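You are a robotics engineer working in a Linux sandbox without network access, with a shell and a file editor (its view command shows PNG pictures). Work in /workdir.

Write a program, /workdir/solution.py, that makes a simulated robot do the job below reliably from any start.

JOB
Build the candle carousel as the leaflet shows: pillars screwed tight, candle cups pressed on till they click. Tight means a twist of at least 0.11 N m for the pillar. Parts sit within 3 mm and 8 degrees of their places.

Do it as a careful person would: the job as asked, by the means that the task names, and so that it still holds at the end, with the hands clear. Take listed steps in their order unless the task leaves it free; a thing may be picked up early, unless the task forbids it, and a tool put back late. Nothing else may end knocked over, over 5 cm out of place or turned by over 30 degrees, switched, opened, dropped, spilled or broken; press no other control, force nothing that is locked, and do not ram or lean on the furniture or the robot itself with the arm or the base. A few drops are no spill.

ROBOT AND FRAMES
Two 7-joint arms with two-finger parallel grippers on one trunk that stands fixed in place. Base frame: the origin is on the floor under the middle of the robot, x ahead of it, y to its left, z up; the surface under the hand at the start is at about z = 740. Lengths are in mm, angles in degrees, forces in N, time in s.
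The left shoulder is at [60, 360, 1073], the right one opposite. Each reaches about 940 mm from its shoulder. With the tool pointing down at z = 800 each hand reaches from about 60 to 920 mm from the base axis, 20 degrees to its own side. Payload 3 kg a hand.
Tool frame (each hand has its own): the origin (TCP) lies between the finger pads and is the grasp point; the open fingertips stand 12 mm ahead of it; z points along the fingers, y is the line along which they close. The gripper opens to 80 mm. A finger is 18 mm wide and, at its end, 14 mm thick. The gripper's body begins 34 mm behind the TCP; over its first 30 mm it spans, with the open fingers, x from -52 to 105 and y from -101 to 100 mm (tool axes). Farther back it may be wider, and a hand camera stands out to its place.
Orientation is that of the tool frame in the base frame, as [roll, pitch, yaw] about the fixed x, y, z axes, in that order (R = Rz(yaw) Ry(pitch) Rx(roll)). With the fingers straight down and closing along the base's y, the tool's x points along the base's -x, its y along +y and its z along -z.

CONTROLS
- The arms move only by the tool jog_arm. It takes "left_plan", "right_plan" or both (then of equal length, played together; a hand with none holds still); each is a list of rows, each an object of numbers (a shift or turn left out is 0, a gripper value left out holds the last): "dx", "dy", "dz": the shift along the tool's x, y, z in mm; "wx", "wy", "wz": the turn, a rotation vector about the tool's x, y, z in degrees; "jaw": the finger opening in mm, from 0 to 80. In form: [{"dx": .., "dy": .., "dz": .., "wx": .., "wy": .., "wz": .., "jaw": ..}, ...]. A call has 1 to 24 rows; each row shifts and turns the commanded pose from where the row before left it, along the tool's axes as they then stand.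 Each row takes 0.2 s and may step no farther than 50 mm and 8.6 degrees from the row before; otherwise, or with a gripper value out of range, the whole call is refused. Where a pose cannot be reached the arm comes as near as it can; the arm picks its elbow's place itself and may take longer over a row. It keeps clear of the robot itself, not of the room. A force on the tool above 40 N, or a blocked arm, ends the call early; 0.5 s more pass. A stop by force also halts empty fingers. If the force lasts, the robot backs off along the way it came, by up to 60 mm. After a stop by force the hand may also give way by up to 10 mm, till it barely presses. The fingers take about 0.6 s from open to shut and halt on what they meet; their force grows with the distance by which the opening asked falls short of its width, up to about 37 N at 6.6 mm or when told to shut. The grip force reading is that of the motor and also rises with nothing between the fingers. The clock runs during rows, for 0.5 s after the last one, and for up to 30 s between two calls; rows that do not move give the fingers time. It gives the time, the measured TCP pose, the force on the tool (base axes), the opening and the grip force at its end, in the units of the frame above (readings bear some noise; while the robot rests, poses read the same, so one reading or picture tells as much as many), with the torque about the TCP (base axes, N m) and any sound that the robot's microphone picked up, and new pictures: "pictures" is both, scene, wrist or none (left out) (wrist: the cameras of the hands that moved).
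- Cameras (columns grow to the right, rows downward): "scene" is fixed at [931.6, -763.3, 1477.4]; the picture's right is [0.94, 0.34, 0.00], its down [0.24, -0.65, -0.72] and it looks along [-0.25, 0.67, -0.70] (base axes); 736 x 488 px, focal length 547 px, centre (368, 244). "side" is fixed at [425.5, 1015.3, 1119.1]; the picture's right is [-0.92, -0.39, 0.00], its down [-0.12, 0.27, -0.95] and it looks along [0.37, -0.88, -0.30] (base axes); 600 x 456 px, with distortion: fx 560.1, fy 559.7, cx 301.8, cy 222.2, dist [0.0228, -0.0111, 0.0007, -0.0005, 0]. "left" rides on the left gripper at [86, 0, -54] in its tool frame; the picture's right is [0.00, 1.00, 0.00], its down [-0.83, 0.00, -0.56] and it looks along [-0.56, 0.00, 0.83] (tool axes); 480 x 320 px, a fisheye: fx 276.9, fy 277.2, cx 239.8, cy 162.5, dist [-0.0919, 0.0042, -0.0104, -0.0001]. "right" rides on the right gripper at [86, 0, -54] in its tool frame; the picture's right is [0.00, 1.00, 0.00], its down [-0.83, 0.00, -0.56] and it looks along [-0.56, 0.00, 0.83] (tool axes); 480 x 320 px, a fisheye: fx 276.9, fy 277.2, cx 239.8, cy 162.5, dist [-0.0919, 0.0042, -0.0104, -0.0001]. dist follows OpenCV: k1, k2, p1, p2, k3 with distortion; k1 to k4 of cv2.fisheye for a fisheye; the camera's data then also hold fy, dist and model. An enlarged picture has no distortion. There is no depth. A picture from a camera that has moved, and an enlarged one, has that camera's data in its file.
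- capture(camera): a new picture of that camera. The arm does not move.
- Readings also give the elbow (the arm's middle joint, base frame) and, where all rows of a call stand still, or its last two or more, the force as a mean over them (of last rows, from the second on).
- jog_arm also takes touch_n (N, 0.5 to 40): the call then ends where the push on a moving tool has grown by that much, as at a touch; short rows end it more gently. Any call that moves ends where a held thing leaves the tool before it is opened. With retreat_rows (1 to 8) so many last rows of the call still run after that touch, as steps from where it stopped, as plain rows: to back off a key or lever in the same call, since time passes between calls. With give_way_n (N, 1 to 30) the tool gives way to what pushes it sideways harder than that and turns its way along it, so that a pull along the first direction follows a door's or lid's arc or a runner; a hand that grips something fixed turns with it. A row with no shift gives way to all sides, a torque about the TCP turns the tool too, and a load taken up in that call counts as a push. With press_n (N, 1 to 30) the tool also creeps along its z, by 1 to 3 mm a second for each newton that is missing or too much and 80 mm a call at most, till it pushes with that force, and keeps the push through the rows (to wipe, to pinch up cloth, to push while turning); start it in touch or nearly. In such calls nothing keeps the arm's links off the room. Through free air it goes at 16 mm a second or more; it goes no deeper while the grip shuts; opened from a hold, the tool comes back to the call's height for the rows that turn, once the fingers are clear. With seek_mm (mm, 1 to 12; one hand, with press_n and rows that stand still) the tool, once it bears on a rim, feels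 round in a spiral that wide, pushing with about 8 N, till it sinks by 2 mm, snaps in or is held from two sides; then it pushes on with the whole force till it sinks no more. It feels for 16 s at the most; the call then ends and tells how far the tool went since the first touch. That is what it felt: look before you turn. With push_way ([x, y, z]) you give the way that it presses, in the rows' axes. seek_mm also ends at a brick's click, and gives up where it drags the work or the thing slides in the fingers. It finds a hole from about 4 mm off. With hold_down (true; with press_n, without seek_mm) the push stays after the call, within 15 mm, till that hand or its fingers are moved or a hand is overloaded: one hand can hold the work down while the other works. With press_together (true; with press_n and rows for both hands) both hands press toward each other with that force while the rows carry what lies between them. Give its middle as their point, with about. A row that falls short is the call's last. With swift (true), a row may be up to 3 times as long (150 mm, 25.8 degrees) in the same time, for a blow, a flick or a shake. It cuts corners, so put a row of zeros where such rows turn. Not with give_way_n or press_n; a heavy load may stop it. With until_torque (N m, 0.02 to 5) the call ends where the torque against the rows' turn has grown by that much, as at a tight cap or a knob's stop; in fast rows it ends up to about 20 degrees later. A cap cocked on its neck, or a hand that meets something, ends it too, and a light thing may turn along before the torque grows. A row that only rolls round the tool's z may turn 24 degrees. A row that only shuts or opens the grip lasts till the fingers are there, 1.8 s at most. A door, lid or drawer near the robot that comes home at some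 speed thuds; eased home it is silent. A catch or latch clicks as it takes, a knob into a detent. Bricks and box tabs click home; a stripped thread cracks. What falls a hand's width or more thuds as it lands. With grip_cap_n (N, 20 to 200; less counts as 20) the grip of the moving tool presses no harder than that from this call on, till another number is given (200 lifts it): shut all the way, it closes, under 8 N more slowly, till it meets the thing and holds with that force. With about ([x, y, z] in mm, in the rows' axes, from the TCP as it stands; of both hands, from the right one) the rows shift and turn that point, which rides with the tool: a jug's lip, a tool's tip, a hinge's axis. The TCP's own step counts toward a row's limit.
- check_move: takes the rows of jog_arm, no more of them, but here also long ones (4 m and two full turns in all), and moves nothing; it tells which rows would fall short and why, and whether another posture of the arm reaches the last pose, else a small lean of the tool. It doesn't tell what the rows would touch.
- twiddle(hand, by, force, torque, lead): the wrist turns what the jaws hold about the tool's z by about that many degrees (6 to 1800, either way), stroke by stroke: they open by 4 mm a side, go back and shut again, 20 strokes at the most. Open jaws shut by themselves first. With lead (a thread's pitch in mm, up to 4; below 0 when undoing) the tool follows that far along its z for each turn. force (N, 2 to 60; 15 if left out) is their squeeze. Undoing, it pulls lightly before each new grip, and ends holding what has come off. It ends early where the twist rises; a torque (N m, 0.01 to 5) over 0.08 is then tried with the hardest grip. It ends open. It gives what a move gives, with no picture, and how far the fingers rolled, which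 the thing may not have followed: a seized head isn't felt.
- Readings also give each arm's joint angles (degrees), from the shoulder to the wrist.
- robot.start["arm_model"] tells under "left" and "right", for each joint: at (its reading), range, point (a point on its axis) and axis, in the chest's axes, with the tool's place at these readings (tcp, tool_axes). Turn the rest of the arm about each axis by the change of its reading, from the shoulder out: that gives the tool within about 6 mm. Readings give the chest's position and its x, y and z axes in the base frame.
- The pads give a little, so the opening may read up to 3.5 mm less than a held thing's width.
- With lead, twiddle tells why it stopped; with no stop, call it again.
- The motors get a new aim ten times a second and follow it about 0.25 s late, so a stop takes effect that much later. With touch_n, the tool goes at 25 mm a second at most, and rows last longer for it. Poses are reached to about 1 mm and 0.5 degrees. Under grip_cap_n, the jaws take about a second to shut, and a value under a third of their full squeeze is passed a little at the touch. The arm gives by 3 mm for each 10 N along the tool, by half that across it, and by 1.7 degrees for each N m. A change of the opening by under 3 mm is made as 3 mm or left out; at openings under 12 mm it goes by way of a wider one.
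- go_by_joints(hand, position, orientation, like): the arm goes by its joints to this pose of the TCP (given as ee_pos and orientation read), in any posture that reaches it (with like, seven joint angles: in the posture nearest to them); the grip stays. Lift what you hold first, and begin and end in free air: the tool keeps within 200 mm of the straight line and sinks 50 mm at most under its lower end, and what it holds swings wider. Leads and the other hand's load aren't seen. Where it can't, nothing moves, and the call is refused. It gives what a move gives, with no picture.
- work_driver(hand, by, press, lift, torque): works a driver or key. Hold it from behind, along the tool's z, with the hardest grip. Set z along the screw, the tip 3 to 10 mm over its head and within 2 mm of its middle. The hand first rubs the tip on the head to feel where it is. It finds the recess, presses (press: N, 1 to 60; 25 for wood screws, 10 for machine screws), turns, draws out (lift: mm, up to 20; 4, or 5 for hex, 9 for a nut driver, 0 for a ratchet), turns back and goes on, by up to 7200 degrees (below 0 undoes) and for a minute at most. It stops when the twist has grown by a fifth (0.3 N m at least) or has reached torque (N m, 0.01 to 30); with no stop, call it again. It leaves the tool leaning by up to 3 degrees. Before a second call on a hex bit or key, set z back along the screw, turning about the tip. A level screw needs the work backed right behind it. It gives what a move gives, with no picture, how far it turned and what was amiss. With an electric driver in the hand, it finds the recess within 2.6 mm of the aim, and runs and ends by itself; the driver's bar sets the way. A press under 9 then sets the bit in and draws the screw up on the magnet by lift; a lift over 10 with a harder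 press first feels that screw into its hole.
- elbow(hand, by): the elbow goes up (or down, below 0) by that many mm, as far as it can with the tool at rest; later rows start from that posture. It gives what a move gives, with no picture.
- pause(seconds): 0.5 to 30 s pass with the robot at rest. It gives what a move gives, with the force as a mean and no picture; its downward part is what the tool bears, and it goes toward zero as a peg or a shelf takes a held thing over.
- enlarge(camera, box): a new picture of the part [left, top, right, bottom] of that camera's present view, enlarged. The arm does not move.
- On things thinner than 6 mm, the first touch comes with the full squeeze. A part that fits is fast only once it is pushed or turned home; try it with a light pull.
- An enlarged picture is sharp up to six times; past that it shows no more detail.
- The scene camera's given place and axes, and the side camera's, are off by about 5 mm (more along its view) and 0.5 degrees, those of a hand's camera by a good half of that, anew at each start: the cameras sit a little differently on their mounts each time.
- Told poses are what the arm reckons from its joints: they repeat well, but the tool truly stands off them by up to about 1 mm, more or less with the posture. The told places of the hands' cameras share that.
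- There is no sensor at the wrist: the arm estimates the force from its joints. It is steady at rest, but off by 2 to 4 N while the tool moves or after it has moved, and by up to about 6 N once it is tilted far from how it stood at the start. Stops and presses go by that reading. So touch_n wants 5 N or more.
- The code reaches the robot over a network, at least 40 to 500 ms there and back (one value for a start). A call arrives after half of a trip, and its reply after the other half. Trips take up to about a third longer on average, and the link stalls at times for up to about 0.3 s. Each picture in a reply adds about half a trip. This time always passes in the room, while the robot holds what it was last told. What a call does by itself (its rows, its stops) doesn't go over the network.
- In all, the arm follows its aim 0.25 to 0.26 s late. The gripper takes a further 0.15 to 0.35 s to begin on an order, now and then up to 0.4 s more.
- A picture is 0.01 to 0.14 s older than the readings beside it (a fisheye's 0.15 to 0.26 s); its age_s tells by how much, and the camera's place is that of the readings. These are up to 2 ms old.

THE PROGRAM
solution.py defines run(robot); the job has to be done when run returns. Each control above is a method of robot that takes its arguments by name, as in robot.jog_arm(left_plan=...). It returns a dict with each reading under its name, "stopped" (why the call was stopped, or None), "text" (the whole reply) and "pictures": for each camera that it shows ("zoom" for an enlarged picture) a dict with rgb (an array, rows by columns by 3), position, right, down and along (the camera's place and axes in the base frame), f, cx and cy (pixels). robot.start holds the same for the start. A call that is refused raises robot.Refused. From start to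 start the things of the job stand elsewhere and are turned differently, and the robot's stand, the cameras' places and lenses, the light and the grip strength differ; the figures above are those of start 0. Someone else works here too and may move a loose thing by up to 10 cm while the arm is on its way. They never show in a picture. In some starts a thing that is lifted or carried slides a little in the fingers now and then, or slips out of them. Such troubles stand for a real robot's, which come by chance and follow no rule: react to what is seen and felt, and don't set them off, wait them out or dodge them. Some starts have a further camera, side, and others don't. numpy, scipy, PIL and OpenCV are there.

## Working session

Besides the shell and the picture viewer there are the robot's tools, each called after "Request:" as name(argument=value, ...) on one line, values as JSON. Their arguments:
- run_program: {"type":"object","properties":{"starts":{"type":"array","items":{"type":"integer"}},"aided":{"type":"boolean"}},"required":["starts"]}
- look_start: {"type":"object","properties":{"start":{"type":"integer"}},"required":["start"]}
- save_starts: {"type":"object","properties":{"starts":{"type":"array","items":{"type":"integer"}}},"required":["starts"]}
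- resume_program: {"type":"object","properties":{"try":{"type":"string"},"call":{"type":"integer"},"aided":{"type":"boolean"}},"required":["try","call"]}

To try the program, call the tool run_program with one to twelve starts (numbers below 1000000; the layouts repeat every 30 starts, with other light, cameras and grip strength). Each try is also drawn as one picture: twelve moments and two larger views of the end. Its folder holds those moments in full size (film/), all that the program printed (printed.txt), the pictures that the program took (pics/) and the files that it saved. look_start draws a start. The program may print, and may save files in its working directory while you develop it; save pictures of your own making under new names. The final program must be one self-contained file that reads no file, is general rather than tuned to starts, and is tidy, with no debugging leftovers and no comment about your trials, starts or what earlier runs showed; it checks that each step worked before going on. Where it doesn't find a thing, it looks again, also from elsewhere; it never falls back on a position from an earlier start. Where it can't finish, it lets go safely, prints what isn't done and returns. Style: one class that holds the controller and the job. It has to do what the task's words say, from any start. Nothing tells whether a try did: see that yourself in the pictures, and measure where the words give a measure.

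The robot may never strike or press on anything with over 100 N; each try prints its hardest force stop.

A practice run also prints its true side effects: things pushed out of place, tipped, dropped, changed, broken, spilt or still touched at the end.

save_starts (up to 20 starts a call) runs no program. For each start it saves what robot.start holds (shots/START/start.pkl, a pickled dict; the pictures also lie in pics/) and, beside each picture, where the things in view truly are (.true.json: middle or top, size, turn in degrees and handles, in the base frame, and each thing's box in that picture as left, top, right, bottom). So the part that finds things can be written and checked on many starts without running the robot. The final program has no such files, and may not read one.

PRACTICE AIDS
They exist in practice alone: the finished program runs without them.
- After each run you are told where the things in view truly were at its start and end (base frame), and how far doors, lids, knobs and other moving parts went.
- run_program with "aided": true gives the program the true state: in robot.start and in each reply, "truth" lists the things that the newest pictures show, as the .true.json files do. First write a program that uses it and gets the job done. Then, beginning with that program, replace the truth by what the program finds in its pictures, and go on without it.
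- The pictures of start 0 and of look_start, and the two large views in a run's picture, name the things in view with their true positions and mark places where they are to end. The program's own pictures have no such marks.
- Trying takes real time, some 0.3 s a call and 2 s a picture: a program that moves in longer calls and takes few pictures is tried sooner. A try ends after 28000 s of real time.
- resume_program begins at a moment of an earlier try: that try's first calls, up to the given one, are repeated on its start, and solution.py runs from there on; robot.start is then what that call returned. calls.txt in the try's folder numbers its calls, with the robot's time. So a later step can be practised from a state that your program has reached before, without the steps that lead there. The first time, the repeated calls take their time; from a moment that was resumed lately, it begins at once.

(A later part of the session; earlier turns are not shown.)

```bash
cd /workdir && sed -n 1,345p src/4_job.py
```

```text
    # ------------------------------------------------------------------ choosing

    @staticmethod
    def gape(item, rough=False):
        """How wide the fingers open round a part."""
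        return WIDTHS[item.kind] + 9 + 7 * (lean(item.pose) > 45 or rough and item.kind in ('house', 'dog'))

    def eases(self, item, pose, maps, rough=True):
        """For each hand, way to hold the part and like turn of it: how easily it is held at this pose."""
        tools = pose @ self.grasps(item.kind)
        eases, ways = np.zeros((2, *tools.shape[:2])), len(GRASPS[item.kind])
        eases[:, :ways] = [self.ease(hand, tools[:ways], self.gape(item), maps) for hand in HANDS]
        if rough and item.kind in ROUGH:
            eases[:, ways:] = [self.ease(hand, tools[ways:], self.gape(item, True), maps) for hand in HANDS]
        return eases

    def pair(self, item, take, leave):
        """The best hold that suits both ends: its score, hand and grasp, and the like turn that the part ends with."""
        grasps, ends = self.grasps(item.kind), np.array([take.max(2), leave.max(2)])
        tilts, rough = np.degrees(np.arcsin(grasps[:, 0, 2, 0])), np.arange(len(grasps)) >= len(GRASPS[item.kind])
        shallow = (grasps[:, 0, :2, 3] * grasps[:, 0, :2, 2]).sum(1) < -3
        scores = 10 + np.minimum(ends.min(0), 7) + 0.1 * ends.sum(0) - 0.08 * abs(tilts) - 1.5 * (tilts > 1)
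        scores = (scores - 3 * rough - 2 * shallow) * (ends.min(0) > 0)
        hand, way = np.unravel_index(scores.argmax(), scores.shape)
        grasp, other = (grasps[way, end[hand, way].argmax()] for end in (take, leave))
        return SimpleNamespace(score=scores.max(), hand=list(HANDS)[hand], grasp=grasp, rough=rough[way],
                               turn=other @ np.linalg.inv(grasp), leave=leave)

    def plan(self, item, goal):
        maps = self.relief(self.besides(item))
        return self.pair(item, self.eases(item, item.pose, maps, False), self.eases(item, goal, maps, False))

    def free_spots(self, item, hands, radius, avoid=()):
        """Places on the table, with this radius clear and in reach of these hands: the roomiest near the part first."""
        taken = self.relief(self.besides(item))[0] > self.table + 3
        room = cv2.distanceTransform(np.uint8(~taken), cv2.DIST_L2, 5)[::2, ::2] * CELL
        for pose in (self.the('base').pose, self.site, *avoid):
            room = np.minimum(room, self.distances(pose[:3, 3]) - 165)
        room = np.minimum(room, self.inland + 10) - radius
        stretch = np.max([self.distances((60, 360 * HANDS[hand])) for hand in hands], 0)
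        scores = np.minimum(room, 75) - 0.08 * self.distances(item.pose[:3, 3]) - 0.4 * np.maximum(stretch - 650, 0)
        scores[(room < 20) | (stretch > 790)] = -np.inf
        for _ in range(14):
            spot = CORNER + 2 * CELL * np.array(np.unravel_index(scores.argmax(), scores.shape))
            if np.isfinite(scores.max()):
                yield shift(*spot, self.table)
            scores[self.distances(spot) < 55] = -np.inf

    def has_room(self, points, poses, heights):
        """At which of these poses on the table the points of a part keep clear of the things on a map."""
        return self.rise([heights], np.array([carry(pose, points).T for pose in poses]))[0] < 4

    def roomy_pose(self, item, hand, grasp, attitudes, maps, later=()):
        """Where to leave the part in one of these attitudes, with room for one of the later grasps; or None."""
        for spot in self.free_spots(item, [hand], min(shape(item.kind).radius, 25)):
            poses = np.array([spot @ turn(z=angle) @ resting(item.kind, attitude)
                              for attitude in attitudes for angle in range(0, 360, 15)])
            eases = self.ease(hand, poses @ grasp, self.gape(item), maps)
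            eases *= self.has_room(skin(item.kind), poses, maps[-2])
            if len(later):
                eases = np.minimum(eases, self.ease(hand, poses[:, None] @ later, self.gape(item), maps, 4).max(1))
            if eases.any():
                return poses[np.where(eases, eases - 0.3 * np.array([lean(pose) for pose in poses]), -np.inf).argmax()]
        return None

    def set_aside(self, item, wanted=None, avoid=()):
        """Puts a part down on a free spot; if the eases at a goal are given, so that it can be taken on to there."""
        maps = self.relief(self.besides(item))
        take = self.eases(item, item.pose, maps)
        leave = take if wanted is None else wanted
        if not take.any() or not leave.any():
            return False
        hands = [hand for hand, *ends in zip(HANDS, take, leave) if all(end.any() for end in ends)][-1:] or HANDS
        radius = np.hypot(*shape(item.kind).corners.T[:2]).max()
        for spot in self.free_spots(item, hands, min(radius, 25) if len(hands) > 1 else radius, avoid):
            options = []
            for pose in [spot @ turn(z=angle) for angle in range(0, SAME_AFTER.get(item.kind, 15), 30)]:
                between = self.eases(item, pose, maps) * self.has_room(skin(item.kind), [pose], maps[-2])[0]
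                first = self.pair(item, take, between)
                second = self.pair(item, between, between if wanted is None else leave)
                options.append((first.score * second.score, first, pose @ first.turn))
            score, first, pose = max(options, key=lambda option: option[0])
            if score > 0:
                self.pick(item, first)
                self.set_down(pose, heading(pose @ first.grasp))
                if item.kind in ('house', 'dog'):
                    self.orient(item, [self.close_view(first.hand, corners_of(item))], 30, 3)
                return True
        return False

    def make_way(self, item, tools):
        """If the hands get to none of these poses round a part, sets aside a part that blocks the freest of them."""
        def eases(parts):
            maps = self.relief(parts)
            return np.concatenate([self.ease(hand, tools, self.gape(item), maps) for hand in HANDS])

        tools = tools.reshape(-1, 4, 4)
        near = [other for other in self.besides(item)
                if self.is_loose(other) and np.linalg.norm((other.pose - tools[0])[:2, 3]) < 330]
        at_best = eases(self.besides(item, *near))
        if eases(self.besides(item)).any() or not at_best.any():
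            return False
        blocks = np.array([eases([other]) == 0 for other in near])
        way = np.argmin(np.where(at_best > 0, blocks.sum(0) - at_best / 20, np.inf))
        tool = tools[way % len(tools)]
        return any(self.set_aside(other, avoid=(tool, tool @ shift(z=-170)))
                   for other, blocking in zip(near, blocks[:, way]) if blocking)

    def is_loose(self, item):
        return item.kind in GRASPS and item not in self.stack(self.the('base'))

    # ------------------------------------------------------------------ fallen and stranded parts

    def crosswise(self, item, station, ways):
        """Tool poses round a lying part, so far along its axis, by (turn from that axis, tilt), that clear it."""
        (x, y, z), floor = carry(item.pose, (0, 0, station)), corners_of(item)[:, 2].min()
        side, tools = np.degrees(np.arctan2(item.pose[1, 2], item.pose[0, 2])), []
        for angle, tilt in ways:
            attitude = pointing(side + angle, tilt)
            lowest = floor + 2 - carry(attitude, shape('finger').corners)[:, 2].min()
            tools.append(shift(x, y, max(z, lowest)) @ attitude)
        body = np.array([carry(tool, np.r_[skin('palm'), skin('wrist')]).T for tool in tools])
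        return np.array(tools)[self.rise(self.relief([item], [1.5])[:1], body)[0] < 0]

    def lay_over(self, item, tools, attitudes, maps, later=()):
        """Takes a lying part at one of these tool poses and leaves it in one of these attitudes, if there is a way."""
        grasps = np.linalg.inv(item.pose) @ tools
        eases = np.array([self.ease(hand, tools, self.gape(item), maps) for hand in HANDS])
        askew = abs(grasps[:, 2, 1]) * (item.kind != 'cup')
        scores = np.minimum(eases, 5) - 15 * askew - np.linspace(0, 5, len(tools))
        for hand, way in sorted(np.argwhere(eases), key=lambda index: -scores[tuple(index)])[:6]:
            plan = SimpleNamespace(hand=list(HANDS)[hand], grasp=grasps[way], rough=False)
            pose = self.roomy_pose(item, plan.hand, plan.grasp, attitudes, maps, later)
            if pose is not None:
                self.pick(item, plan)
                self.set_down(pose, heading(pose @ plan.grasp))
                self.put_at(item, shift(*pose[:2, 3], self.table) if lean(pose) < 45 else pose)
                item.doubtful = True
                return True
        return False

    def stand_up(self, item):
        """Takes a fallen part across its axis and swings it upright; failing that, lays it so that this can be done."""
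        gap = corners_of(item)[:, 2].min() - self.table
        self.put_at(item, shift(z=-gap * (gap < 5)) @ item.pose)
        maps, slant, own = self.relief(self.besides(item)), lean(item.pose), np.linalg.inv(item.pose)
        level = turn(z=-np.degrees(np.arctan2(item.pose[1, 2], item.pose[0, 2]))) @ item.pose
        leans = (100, 115) if slant > 150 else (0, 6, 12, 18) if shape(item.kind).radius < 35 else (0,)
        swung = [turn(y=end - slant) @ level for end in leans]
        raising = self.crosswise(item, WAISTS[item.kind], ((180, 50), (0, -31), (180, 44)))
        raising = raising[[any(self.roomy_pose(item, hand, own @ tool, swung, maps) is not None for hand in HANDS)
                           for tool in raising]]
        angles = range(0, 360, 45) if item.kind == 'cup' else (0, 180, -20, 20, 160, 200)
        shifting = np.concatenate([self.crosswise(item, station, product(angles, (0, -20, 25, 42, 50)))
                                   for station in (shape(item.kind).middle[2], WAISTS[item.kind])])
        if self.lay_over(item, raising, swung, maps) or self.lay_over(item, shifting, [level], maps, own @ raising):
            return
        if self.make_way(item, shifting):
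            self.stand_up(item)
        elif not self.rake(item):
            raise RuntimeError(f'the fallen {item.kind} cannot be taken up')

    def strokes(self, item, beam):
        """The ways to push a part with the side of the beam's far end: a score, the beam's way and the hands' eases."""
        maps, spot = self.relief(self.besides(item, beam)), shift(*corners_of(item).mean(0)[:2], self.table)
        height = 27 if item.kind == 'fan' else 2.5
        for angle, side, slope in product(range(-90, 91, 10), (-1, 1), (0, 25)):
            start = spot @ turn(z=angle)
            points = carry(np.linalg.inv(start) @ item.pose, skin(item.kind))
            gap = (side * points[points[:, 2] > height, 1]).max() + 18
            behind = shift(25 - 0.7 * slope, side * gap, height) @ turn(y=slope) @ shift(-85)
            body, eases = np.r_[points, carry(behind, skin('beam'))], 5 * (self.grasps('beam')[..., 0, 3] < -60)
            for way in range(0, 161, 20):
                end = start @ shift(y=-side * way)
                eases = np.minimum(eases, self.eases(beam, end @ behind, maps))
                if not eases.any() or not self.has_room(body, [end], maps[1])[0]:
                    break
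                before, after = (np.hypot(pose[0, 3] - 60, abs(pose[1, 3]) - 360) for pose in (start, end))
                if way > 20 and after < before + 10 and self.inland.flat[self.distances(end[:3, 3]).argmin()] > 70:
                    holds = self.eases(item, shift(*end[:3, 3]) @ turn(z=heading(item.pose)), maps)
                    worth = np.count_nonzero(holds) ** 0.5 + (before - after - 8) / 100
                    yield eases.max() * worth, np.array([start, end, end @ shift(y=side * 8)]) @ behind, eases

    def rake(self, item):
        """Draws a part that no hand gets to nearer, with the crossbeam. Returns whether there was a way."""
        beam = self.the('beam')
        score, path, eases = max(self.strokes(item, beam), key=lambda stroke: stroke[0], default=(0, None, None))
        for _ in range(3 * (score > 0 and item is not beam)):
            plan = self.pair(beam, self.eases(beam, beam.pose, self.relief(self.besides(beam))), eases)
            if plan.score > 0:
                self.pick(beam, plan)
                self.travel(plan.hand, path[0] @ plan.turn @ self.grasp, 40)
                self.measure_held(self.glance(plan.hand))
                item.doubtful = True
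                self.glide(plan.hand, path @ plan.turn @ self.grasp, 5, touch_n=9)
                self.put_at(item, shift(*(path[1] - path[0])[:3, 3]) @ item.pose)
                self.let_go()
                return True
            if not (self.set_aside(beam, eases) or self.make_way(beam, beam.pose @ self.grasps('beam'))):
                break
        return False

    # ------------------------------------------------------------------ handling

    def pick(self, item, plan, rise=30):
        hand, self.opened = plan.hand, self.gape(item, plan.rough)
        self.use(hand)
        self.jaws(hand, self.opened)
        self.travel(hand, item.pose @ plan.grasp, 55)
        view, item.doubtful = self.glance(hand), True
        turns = 12 if lean(item.pose) > 45 else 5 * (item.kind in (*SAME_AFTER, 'platter', 'fan'))
        if self.measure(item, [view], (7, 7, 0, 0, 0, turns)) < 0.12 or self.seen(item, [view]) < 0.1:
            raise RuntimeError(f'the {item.kind} is not where it was')
        tool = item.pose @ plan.grasp
        self.glide(hand, [shift(z=(self.aims[hand] - tool)[2, 3]) @ tool, tool], 8, touch_n=9)
        if not 0.45 * WIDTHS[item.kind] < self.jaws(hand, 0) < self.opened - 3:
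            raise RuntimeError(f'the fingers missed the {item.kind}')
        self.held, self.origin, item.holder, item.doubtful = item, (item.pose, item.holder), None, False
        self.grasp = np.linalg.inv(item.pose) @ self.tool(hand)
        if plan.rough and item.kind in ('house', 'dog'):
            self.orient(item, [self.close_view(hand, corners_of(item))], 45, 3)
            self.grasp = np.linalg.inv(item.pose) @ self.tool(hand)
        if rise:
            self.lift(rise)
        self.measure_held(self.held_view(), rise > 0)

    def held_view(self):
        """A view of the held part, and of where it would hang if it had slid."""
        form, pose = shape(self.held.kind), self.held.pose
        if form.radius > 80:
            return self.wide_view(self.active)
        return self.close_view(self.active, np.concatenate([carry(shift(z=z) @ pose, form.corners) for z in (0, -24)]))

    def measure_held(self, view, slides=True):
        """Finds how the part sits in the fingers, in which it may have slid and swung."""
        item, tool = self.held, self.tool(self.active)
        if self.reading[self.active + '_opening'] < 3:
            raise RuntimeError(f'the {item.kind} has slipped out of the fingers')
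        frame = shift(*tool[:3, 3]) @ turn(z=heading(tool))
        form = shape(item.kind)
        turns = 5 if item.kind in ('platter', 'fan') or lean(item.pose) > 45 else 1.5 * (item.kind == 'beam')
        sway = 1.5 * (item.kind in ('candle', 'pillar'))
        support, pose = self.locate(item, [view], (3, 2, 2 if form.radius < 35 else slides, sway, 0, turns), frame)
        if slides and item.kind != 'base':
            self.put_at(item, pose)
            self.measure(item, [view], (7, 1, 5, 0, 12, 0), frame, [shift(z=z) for z in (0, -8, -16, -24)])
            gain = self.measure(item, [view], (2, 1, 2, sway / 2, 4, turns), frame) - support
            change = np.linalg.norm(carry(item.pose, form.corners) - carry(pose, form.corners), axis=1).max()
            if gain > 0.06 and change > 3.5:
                pose = item.pose
        self.put_at(item, pose)
        self.grasp = np.linalg.inv(pose) @ tool

    def lift(self, height):
        self.glide(self.active, [shift(z=height) @ self.aims[self.active]], 5 + height / 8)

    def touch_down(self, goal):
        """Lowers the held part till it bears, allowing for how far the hand has settled beside its aim."""
        tool = shift(*(self.aims[self.active] - self.tool(self.active))[:2, 3]) @ goal @ self.grasp
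        if not self.move(self.active, [shift(z=5) @ tool], 2.5, touch_n=6):
            self.move(self.active, [shift(z=-3) @ tool], 1, touch_n=6)
        if self.reading[self.active + '_opening'] < 3:
            raise RuntimeError(f'the {self.held.kind} has slipped out of the fingers')

    def release(self, holder=None):
        item, hand = self.held, self.active
        self.held, item.holder = None, holder
        self.jaws(hand, self.opened)
        self.lift(45)

    def set_down(self, pose, azimuth):
        """Sets the held part on the table at this pose, turned so that the hand's camera is toward the azimuth."""
        item, hand, spot = self.held, self.active, shift(*carry(pose, shape(self.held.kind).middle))
        pose = spot @ turn(z=azimuth - heading(pose @ self.grasp)) @ np.linalg.inv(spot) @ pose
        self.travel(hand, pose @ self.grasp, 25)
        self.measure_held(self.held_view())
        self.touch_down(pose)
        self.put_at(item, shift(*(item.pose - pose)[:2, 3]) @ pose)
        self.release()

    def let_go(self):
        """Frees the hand after a mishap. What it still holds is put on a free spot; what it lost has to be found."""
        item, hand = self.held, self.active
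        if item:
            item.doubtful = True
            with suppress(RuntimeError):
                self.measure_held(self.held_view())
                attitude = item.pose if lean(item.pose) > 45 else np.eye(4)
                pose = self.roomy_pose(item, hand, self.grasp, [attitude], self.relief(self.besides(item)))
                if pose is not None and item.kind != 'base' and self.origin[1] is not self.the('base'):
                    return self.set_down(pose, heading(pose @ self.grasp))
            if self.held and self.reading[hand + '_opening'] > 3:
                self.move(hand, [shift(z=self.table - item.pose[2, 3] - 5) @ self.aims[hand]], 3, touch_n=6)
            elif self.held:
                self.put_at(item, self.origin[0])
                item.holder = self.origin[1]
        self.held = None
        if hand:
            self.jaws(hand, self.opened)
            self.move(hand, [shift(z=50) @ self.aims[hand]], 10)

    def slide(self, item, goal, rise):
        """Carries the base, or turns the platter, along a low and straight way."""
        holder, angle, way = item.holder, wrap(heading(goal) - heading(item.pose)), (goal - item.pose)[:3, 3]
        shares = np.linspace(0, 1, 3 + int(abs(angle) / 14))
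        path = np.array([shift(*way * share) @ item.pose @ turn(z=angle * share) for share in shares])
        maps = self.relief(self.besides(*self.stack(item)))
        eases = np.min([self.eases(item, pose, maps, False) for pose in path], 0)
        plan = self.pair(item, eases, eases)
        if plan.score <= 0:
            return False
        self.pick(item, plan, 0)
        self.glide(plan.hand, shift(*(item.pose - path[0])[:2, 3], rise) @ path @ self.grasp, 15)
        if rise:
            self.touch_down(goal)
        self.put_at(item, goal)
        self.release(holder)
        self.lift(70 if rise else 10)
        view = self.glance(plan.hand)
        self.measure(self.the('base'), [view], (6, 6, 0, 0, 0, 0))
        if (self.measure_spin(view) if holder else self.orient(item, [view], 180, 2)) < 0.15:
            item.doubtful = True
            raise RuntimeError(f'the {item.kind} is not where it was put')
        return True

    def fetch(self, items, holder, seat):
        """Takes up the handiest of these parts so that it can go to the seat; returns the seat, with its like turn."""
        for _ in range(7):
            goal = holder.pose @ seat
            options = [(self.plan(item, goal), item) for item in items]
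            plan, item = max(options, key=lambda option: option[0].score * (1 + option[1].pose[1, 3] / 2000))
            if plan.score > 0:
                self.pick(item, plan)
                return seat @ plan.turn
            grasps = self.grasps(item.kind)
            if not (any(self.set_aside(item, plan.leave) for plan, item in options)
                    or self.make_way(item, goal @ grasps[:len(GRASPS[item.kind])])
                    or any(self.make_way(item, item.pose @ grasps) for item in items)):
                break
        if not self.eases(item, item.pose, self.relief(self.besides(item))).any() and self.rake(item):
            raise RuntimeError(f'the {item.kind} had to be raked nearer')
        raise RuntimeError(f'no way was found to bring the {item.kind} to its place')

    def sight_seat(self, holder, seat, view):
```

```bash
cd /workdir && sed -n 345,680p src/4_job.py
```

```text
    def sight_seat(self, holder, seat, view):
        """Where a close view shows a stud, a peg or a cup."""
        def near(points):
            return np.linalg.norm(points[:, :2] - seat[:2, 3], axis=1) < 15.5

        return self.locate(holder, [view], (4, 4, 0, 0, 0, 0), holder.pose @ seat, focus=near)[1] @ seat

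    def sight_ring(self, goal, view):
        """Measures the held figure's foot and the ring below it in one view; returns where the ring is."""
        item, facing = self.held, shift(z=4) @ turn(z=heading(self.tool(self.active)))
        foot, ring = new_part(item.kind, item.pose), new_part('ring', goal)
        for spread in ((5, 3, 4, 5, 5, 0), (1.5, 1, 1.5, 3, 3, 0)):
            frame = shift(*foot.pose[:3, 3]) @ facing
            self.fit([foot], [view], spread, [], frame, 4000, lambda points: points[:, 2] < 8.5)
        for spread in ((4, 4, 3, 0, 0, 0), (1.5, 1, 1.5, 0, 0, 0)):
            self.fit([ring], [view], spread, [foot], shift(*ring.pose[:3, 3]) @ facing, 3000)
        self.put_at(item, shift(*(foot.pose - item.pose)[:3, 3]) @ item.pose)
        self.grasp, self.bare_tint = np.linalg.inv(item.pose) @ self.tool(self.active), self.foot_tint(view)
        return polar(0.3, heading(facing)) @ ring.pose

    def foot_tint(self, view):
        """How blue, against red, the view is low on the held figure's foot. The ring is bluer than the foot."""
        front = shift(*self.held.pose[:3, 3]) @ turn(z=heading(self.tool(self.active)))
        points = carry(front, [polar(11, angle, z)[:3, 3] for angle in range(-40, 41, 10) for z in (1.2, 1.8, 2.4)])
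        red, _, blue = self.sample(view.rgb, self.project(view, points)[None])[0].T
        return np.median(np.log((blue + 4) / (red + 4)))

    def sight_shaft(self, holder, seat):
        """Measures the held part and the tip of the platter's shaft; returns the seat's pose under that tip."""
        hand, platter = self.active, self.the('platter')
        view = self.wide_view(hand)
        self.measure_held(view)
        self.measure(self.the('base'), [view], (3, 3, 0, 0, 0, 2), focus=lambda points: points[:, 2] > 60)
        view, goal = self.close_view(hand, carry(platter.pose, lathe((20, 120), (20, 175)))), holder.pose @ seat
        _, shaft = self.locate(platter, [view], (1.5, 1.5, 0, 1, 1, 0), platter.pose,
                               focus=lambda points: points[:, 2] > 110)
        return shift(*np.clip((shaft @ shift(z=170) - goal)[:2, 3], -1.3, 1.3)) @ goal

    def line_up(self, holder, seat):
        """Looks at the seat and at the held part; returns the pose that the part is to be brought to."""
        item, hand, goal = self.held, self.active, holder.pose @ seat
        hover = shift(z=DEPTHS[item.kind] + 22) @ goal @ self.grasp
        if item.kind in ('beam', 'fan'):
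            self.glide(hand, [hover @ shift(y=45)], 15, touch_n=9)
            return self.sight_shaft(holder, seat)
        hides_seat = item.kind == 'pillar' or item.kind == 'cup' and hover[2, 0] > 0.1
        self.glide(hand, [polar(-8 * hides_seat, heading(hover)) @ hover], 8, touch_n=9)
        foot = lathe((15, 0), (15, 25))
        view = self.close_view(hand, np.r_[carry(goal, foot), carry(item.pose, foot)])
        self.measure_held(view, False)
        if item.kind in RINGS:
            return self.sight_ring(goal, view)
        return goal if item.kind == 'platter' else self.sight_seat(holder, seat, view)

    def is_seated(self, goal):
        """Whether the held part, which bears on something, has gone home. A cup is pressed till it clicks."""
        item, hand = self.held, self.active
        if (item.pose - goal)[2, 3] > ENTERED[item.kind]:
            return False
        if item.kind in RINGS:
            return self.foot_tint(self.close_view(hand, carry(goal, lathe((18, -4), (18, 20))))) > self.bare_tint + 0.15
        if item.kind == 'cup':
            for force in (14, 20, 26, 30):
                self.press(hand, force, [{}] * 8)
                if any(sound in self.reading['text'] for sound in ('snap', 'click')):
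                    return True
            return False
        return True

    def room_at(self, goals):
        """How easily the hand, as it now holds its part, brings it down to each of these poses."""
        return self.ease(self.active, goals @ self.grasp, self.opened - 4, self.relief(self.besides(self.held)), 0)

    def insert(self, holder, seat):
        """Sets the held part into or onto its seat. Where it bears too high, it is lifted and tried a little aside."""
        item, hand, depth = self.held, self.active, DEPTHS[self.held.kind]
        if item.kind not in SAME_AFTER:
            angles = np.arange(-12, 13, 2)
            room = np.minimum(self.room_at(holder.pose @ seat @ [turn(z=angle) for angle in angles]), 7)
            seat = seat @ turn(z=angles[np.argmax(np.convolve(room, (1, 2, 1), 'same') - abs(angles) / 20)])
        self.travel(hand, holder.pose @ seat @ self.grasp, depth + 35)
        for x, y in PECKS:
            view = self.glance(hand)
            if self.measure(self.the('base'), [view], (5, 5, 0, 0, 0, 0)) < 0.12:
                raise RuntimeError('the base is not where it was')
            if item.kind in RINGS:
                self.measure_spin(view)
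            self.measure_held(self.held_view())
            if not self.room_at((holder.pose @ seat)[None]):
                raise RuntimeError(f'the way the {item.kind} sits in the fingers leaves the hand no room')
            aside = shift(*carry(turn(z=heading(self.tool(hand))), (x, y, 0)))
            goal = aside @ self.line_up(holder, seat)
            self.glide(hand, [shift(z=depth + 4) @ goal @ self.grasp], 8, touch_n=9)
            if item.kind == 'beam' and not self.move(hand, [shift(z=26) @ goal @ self.grasp], 2.5, touch_n=6):
                goal = aside @ holder.pose @ seat
                self.glide(hand, [shift(z=22) @ goal @ self.grasp])
            if (item.pose - goal)[2, 3] < 30:
                self.touch_down(goal)
                self.press(hand, 6, [{}] * (3 + int((item.pose - goal)[2, 3] / 3)))
                if self.is_seated(goal):
                    return
            self.lift(depth + 22 - (item.pose - goal)[2, 3])
        raise RuntimeError(f'the {item.kind} does not go into its place')

    # ------------------------------------------------------------------ the job

    def in_the_way(self, site):
        """What stands on the base's way to a site, or too near that site."""
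        base, found = self.the('base'), []
        line = np.linspace(base.pose[:2, 3], site[:2, 3], 12)
        for item in self.besides(base):
            points = carry(item.pose, np.concatenate(shape(item.kind).dots)[::5])
            gaps = np.linalg.norm(points[:, None, :2] - line, axis=2)
            wanted = np.interp(points[:, 2] - self.table, (30, 45, 140, 165), (122, 135, 150, 190))
            if gaps[:, 2:].min() < 116 or (gaps[:, -1] < wanted).any():
                found.append(item)
        return found

    def choose_site(self):
        """A place for the base within easy reach of both hands, with its studs in line with the right arm."""
        def trouble(spot):
            weights = [100 if item.holder or item.kind not in GRASPS else 1 + shape(item.kind).radius / 80
                       for item in self.in_the_way(spot)]
            return sum(weights) + np.hypot(spot[0, 3] - 660, (spot[1, 3] + 30) / 2) / 40

        spots = [shift(x, y, self.table) for x in range(648, 700, 12) for y in range(-110, 50, 10)]
        angles = np.array((10, 0, -10, -18))
        sites = np.array([[spot @ turn(z=angle) for angle in angles] for spot in spots])
        fixed = [item for item in self.parts if item.kind in ('leaflet', 'rack', 'candle')]
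        at_ring = self.ease('right', sites @ shift(y=-34, z=56) @ pointing(-90, -33), 35, self.relief(fixed))
        at_stud = self.postures('right', (sites @ shift(70, z=180) @ pointing(0)).reshape(-1, 4, 4))[1]
        troubles = (np.array([[trouble(spot)] for spot in spots]) + 0.5 * np.maximum(7 - at_ring, 0)
                    + np.maximum(10 - at_stud.reshape(at_ring.shape), 0) - angles / 50)
        return sites[np.unravel_index(troubles.argmin(), troubles.shape)]

    def gather(self):
        """Fetches nearer each part that the hands will no longer get to once the pillars and the platter stand."""
        towers = [new_part('pillar', self.site @ turn(z=angle) @ seat) for angle in (-25, 0, 10) for seat in STUDS]
        towers.append(new_part('platter', self.site @ shift(z=24)))
        maps = self.relief(towers + [item for item in self.parts if item.kind in ('leaflet', 'rack')])
        for item in self.parts:
            if self.is_loose(item) and not item.holder and not self.eases(item, item.pose, maps).any():
                for _ in range(4):
                    if self.set_aside(item) or not self.make_way(item, item.pose @ self.grasps(item.kind)):
                        break

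    def draw_base_near(self):
        """Clears the site and brings the bare base there."""
        base = self.the('base')
        for _ in range(3):
            self.put_at(base, base.pose @ turn(z=180 * (abs(wrap(heading(self.site) - heading(base.pose))) > 90)))
            for item in self.in_the_way(self.site):
                if item.kind in GRASPS and not item.holder and not self.set_aside(item):
                    raise RuntimeError(f'the {item.kind} cannot be cleared away')
            off = np.linalg.inv(self.site) @ base.pose
            if abs(heading(off)) < 7 and np.linalg.norm(off[:2, 3]) < 12:
                return
            if not self.slide(base, self.site, 8):
                break
        raise RuntimeError('the base cannot be brought within reach')

    def wind_back(self, collar, angle):
        """Lets go, stands the hand upright and rolls it to so many degrees before the middle of its wrist's range."""
        hand = self.active
        self.jaws(hand, 31)
        self.glide(hand, [collar @ pointing(heading(self.aims[hand]))], 8)
        roll = (self.reading[hand + '_joint angles'][6] + 45) * HANDS[hand] - angle
        self.aims[hand] = self.aims[hand] @ turn(z=roll)
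        number = int(abs(roll) / 23.5) + 1
        self.jog(hand, [{'wz': roll / number}] * number)

    def base_swing(self, pillar):
        """Rises from a pillar and measures by how many degrees the base has swung round it."""
        base, before = self.the('base'), heading(self.the('base').pose)
        self.jaws(self.active, 31)
        self.lift(85)
        view = self.wide_view(self.active)
        self.measure(base, [view], (3, 3, 0, 0, 0, 10), pillar.pose, [turn(z=angle) for angle in range(0, -61, -15)])
        self.measure(base, [view], (2, 2, 0, 0, 0, 3))
        return wrap(before - heading(base.pose))

    def resists(self, pillar, angle):
        """Turns a pillar; returns whether it stopped the fingers with the full twist, or took the base along."""
        hand = self.active
        self.reading.update(self.robot.twiddle(hand=hand, by=angle, force=20, torque=TIGHT, lead=1))
        self.aims[hand] = tool = self.tool(hand)
        if 'twist' in (self.reading['stopped'] or ''):
            return True
        swing = self.base_swing(pillar)
        self.glide(hand, [tool], 10, touch_n=9)
        return swing > 6

    def screw(self, pillar, strokes):
        """Runs a pillar down by long strokes, feels for the thread's end, nips it up and tries the twist."""
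        hand, base = self.active, self.the('base')
        collar = shift(*pillar.pose[:2, 3], base.pose[2, 3] + 143)
        self.wind_back(collar, 120 if strokes else 0)
        for left in reversed(range(strokes)):
            self.jaws(hand, 0)
            if self.jog(hand, [{'wz': 24}] * 10 + [{'dz': 0.6}, {'jaw': 31}] + [{'wz': -24}] * (10 if left else 8)):
                raise RuntimeError('a pillar does not turn')
        self.aims[hand] = self.tool(hand)
        for angle in [130] * (strokes > 0) + [45] * 26:
            if self.resists(pillar, angle):
                self.wind_back(shift(z=-2) @ collar, 0)
                self.jaws(hand, 0)
                self.press(hand, 9, [{}] * 2 + [{'wz': 3}] * 4)
                if self.resists(pillar, 8):
                    break
        else:
            raise RuntimeError('a pillar does not come tight')
        pillar.fast = True
        self.base_swing(pillar)

    def tighten(self, pillar):
        """Comes back to a pillar that stands on its stud but is not yet tight."""
        self.use('right')
        self.jaws('right', 31)
        self.travel('right', shift(*pillar.pose[:2, 3], self.table + 143) @ pointing(-90), 55)
        self.measure(self.the('base'), [self.glance('right')], (5, 5, 0, 0, 0, 5))
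        self.glide('right', [shift(*(pillar.pose - self.aims['right'])[:2, 3]) @ self.aims['right']])
        self.screw(pillar, 0)

    def present_ring(self, item, platter, seat):
        """Turns the platter so that the hand gets to a ring between the pillars."""
        now, options = platter.pose, []
        take = self.eases(item, item.pose, self.relief(self.besides(item)))
        for angle in range(-180, 180, 10):
            self.put_at(platter, now @ turn(z=angle))
            x, y = (np.linalg.inv(self.the('base').pose) @ platter.pose @ seat)[:2, 3]
            if abs(y) > 1.43 * abs(x):
                leave = self.eases(item, platter.pose @ seat, self.relief(self.besides(item)), False)
                handy = leave * (take.any((1, 2), keepdims=True) | ~take.any())
                plans = (self.pair(item, *ends) for ends in ((leave, leave), (handy, handy), (take, leave)))
                options.append((np.dot((1, 0.3, 0.3), [plan.score for plan in plans]), angle))
        self.put_at(platter, now)
        scores, angles = np.array(options).T
        angle = angles[np.argmax(scores + 0.3 * np.minimum(np.roll(scores, 1), np.roll(scores, -1)) + (angles == 0))]
        if angle and not self.slide(platter, now @ turn(z=angle), 0):
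            raise RuntimeError('the platter cannot be turned')

    def square_platter(self):
        """Turns the platter to stand between the pillars as it does in the leaflet."""
        platter = self.the('platter')
        angle = wrap(heading(self.the('base').pose) - heading(platter.pose), 180)
        if abs(angle) > 4:
            self.slide(platter, platter.pose @ turn(z=angle), 0)

    def mount(self, kind, holder, seat):
        """Brings a part of this kind to its seat and fixes it there."""
        items = [item for item in self.parts if item.kind == kind and self.is_loose(item)]
        if kind in ('house', 'dog'):
            self.inspect(items[0])
        if kind in RINGS:
            self.present_ring(items[0], holder, seat)
        if kind == 'beam':
            self.square_platter()
        seat = self.fetch(items, holder, seat)
        item, hand = self.held, self.active
        self.insert(holder, seat)
        if kind == 'pillar':
            self.put_at(holder, shift(*(item.pose - holder.pose @ seat)[:2, 3]) @ holder.pose)
        self.held, item.holder, item.pose, item.fast = None, holder, holder.pose @ seat, kind == 'cup'
        if kind == 'pillar':
            return self.screw(item, 4)
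        self.jaws(hand, self.opened)
        self.lift(50)
        view = self.glance(hand)
        self.measure(self.the('base'), [view], (4, 4, 0, 0, 0, 1))
        if self.seen(item, [view]) < 0.1:
            item.doubtful = True
            raise RuntimeError(f'the {kind} has not stayed in its place')

    def empty_seats(self):
        """The leaflet's steps that are still to do, in its order: a kind of part, its holder and its pose on that."""
        base, platter = self.the('base'), self.the('platter')
        cups = [item for item in self.stack(base) if item.kind == 'cup']
        seats = [*(('pillar', base, seat) for seat in STUDS), ('platter', base, shift(z=24)),
                 *((kind, platter, seat) for kind, seat in RINGS.items()), *(('cup', base, seat) for seat in PEGS),
                 *(('candle', cup, shift(z=12)) for cup in cups),
                 ('beam', base, shift(z=145)), ('fan', platter, shift(z=154))]
        return [(kind, holder, seat) for kind, holder, seat in seats
                if not any(item.kind == kind and item.holder is holder
                           and np.linalg.norm((item.pose - holder.pose @ seat)[:3, 3]) < 20 for item in self.parts)]

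    def slack_pillars(self):
        return [item for item in self.stack(self.the('base')) if item.kind == 'pillar' and not item.fast]

    def work(self):
        """Looks over the table and does what is left. Returns True if that look found nothing left to do."""
        self.survey()
        if self.site is None:
            self.site = self.choose_site()
        for item in self.parts:
            if lean(item.pose) > 45:
                self.stand_up(item)
                return False
        if not self.empty_seats():
            return True
        if len(self.stack(self.the('base'))) == 1:
            self.gather()
            self.draw_base_near()
        for pillar in self.slack_pillars():
            self.tighten(pillar)
        while self.empty_seats():
            self.mount(*self.empty_seats()[0])
        return False

    def run(self):
        """Works on till the carousel is seen to be whole, or till several rounds in a row have got no further."""
        fewest, idle, done = np.inf, 0, False
        while idle < 8 and not done:
            try:
                done = self.work()
            except Exception as mishap:
                print(f'Looking again, because {mishap}.')
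                with suppress(Exception):
                    self.let_go()
            left = len(self.empty_seats())
            fewest, idle = min(fewest, left), idle + 1 if left >= fewest else 0
        for hand in HANDS:
            with suppress(Exception):
                self.park(hand)
        undone = [f'place a {kind}' for kind, _, _ in self.empty_seats()]
        undone += ['tighten a pillar'] * len(self.slack_pillars())
        print('The carousel is built.' if done else f'Not done: {", ".join(undone) or "the last check"}.')
```

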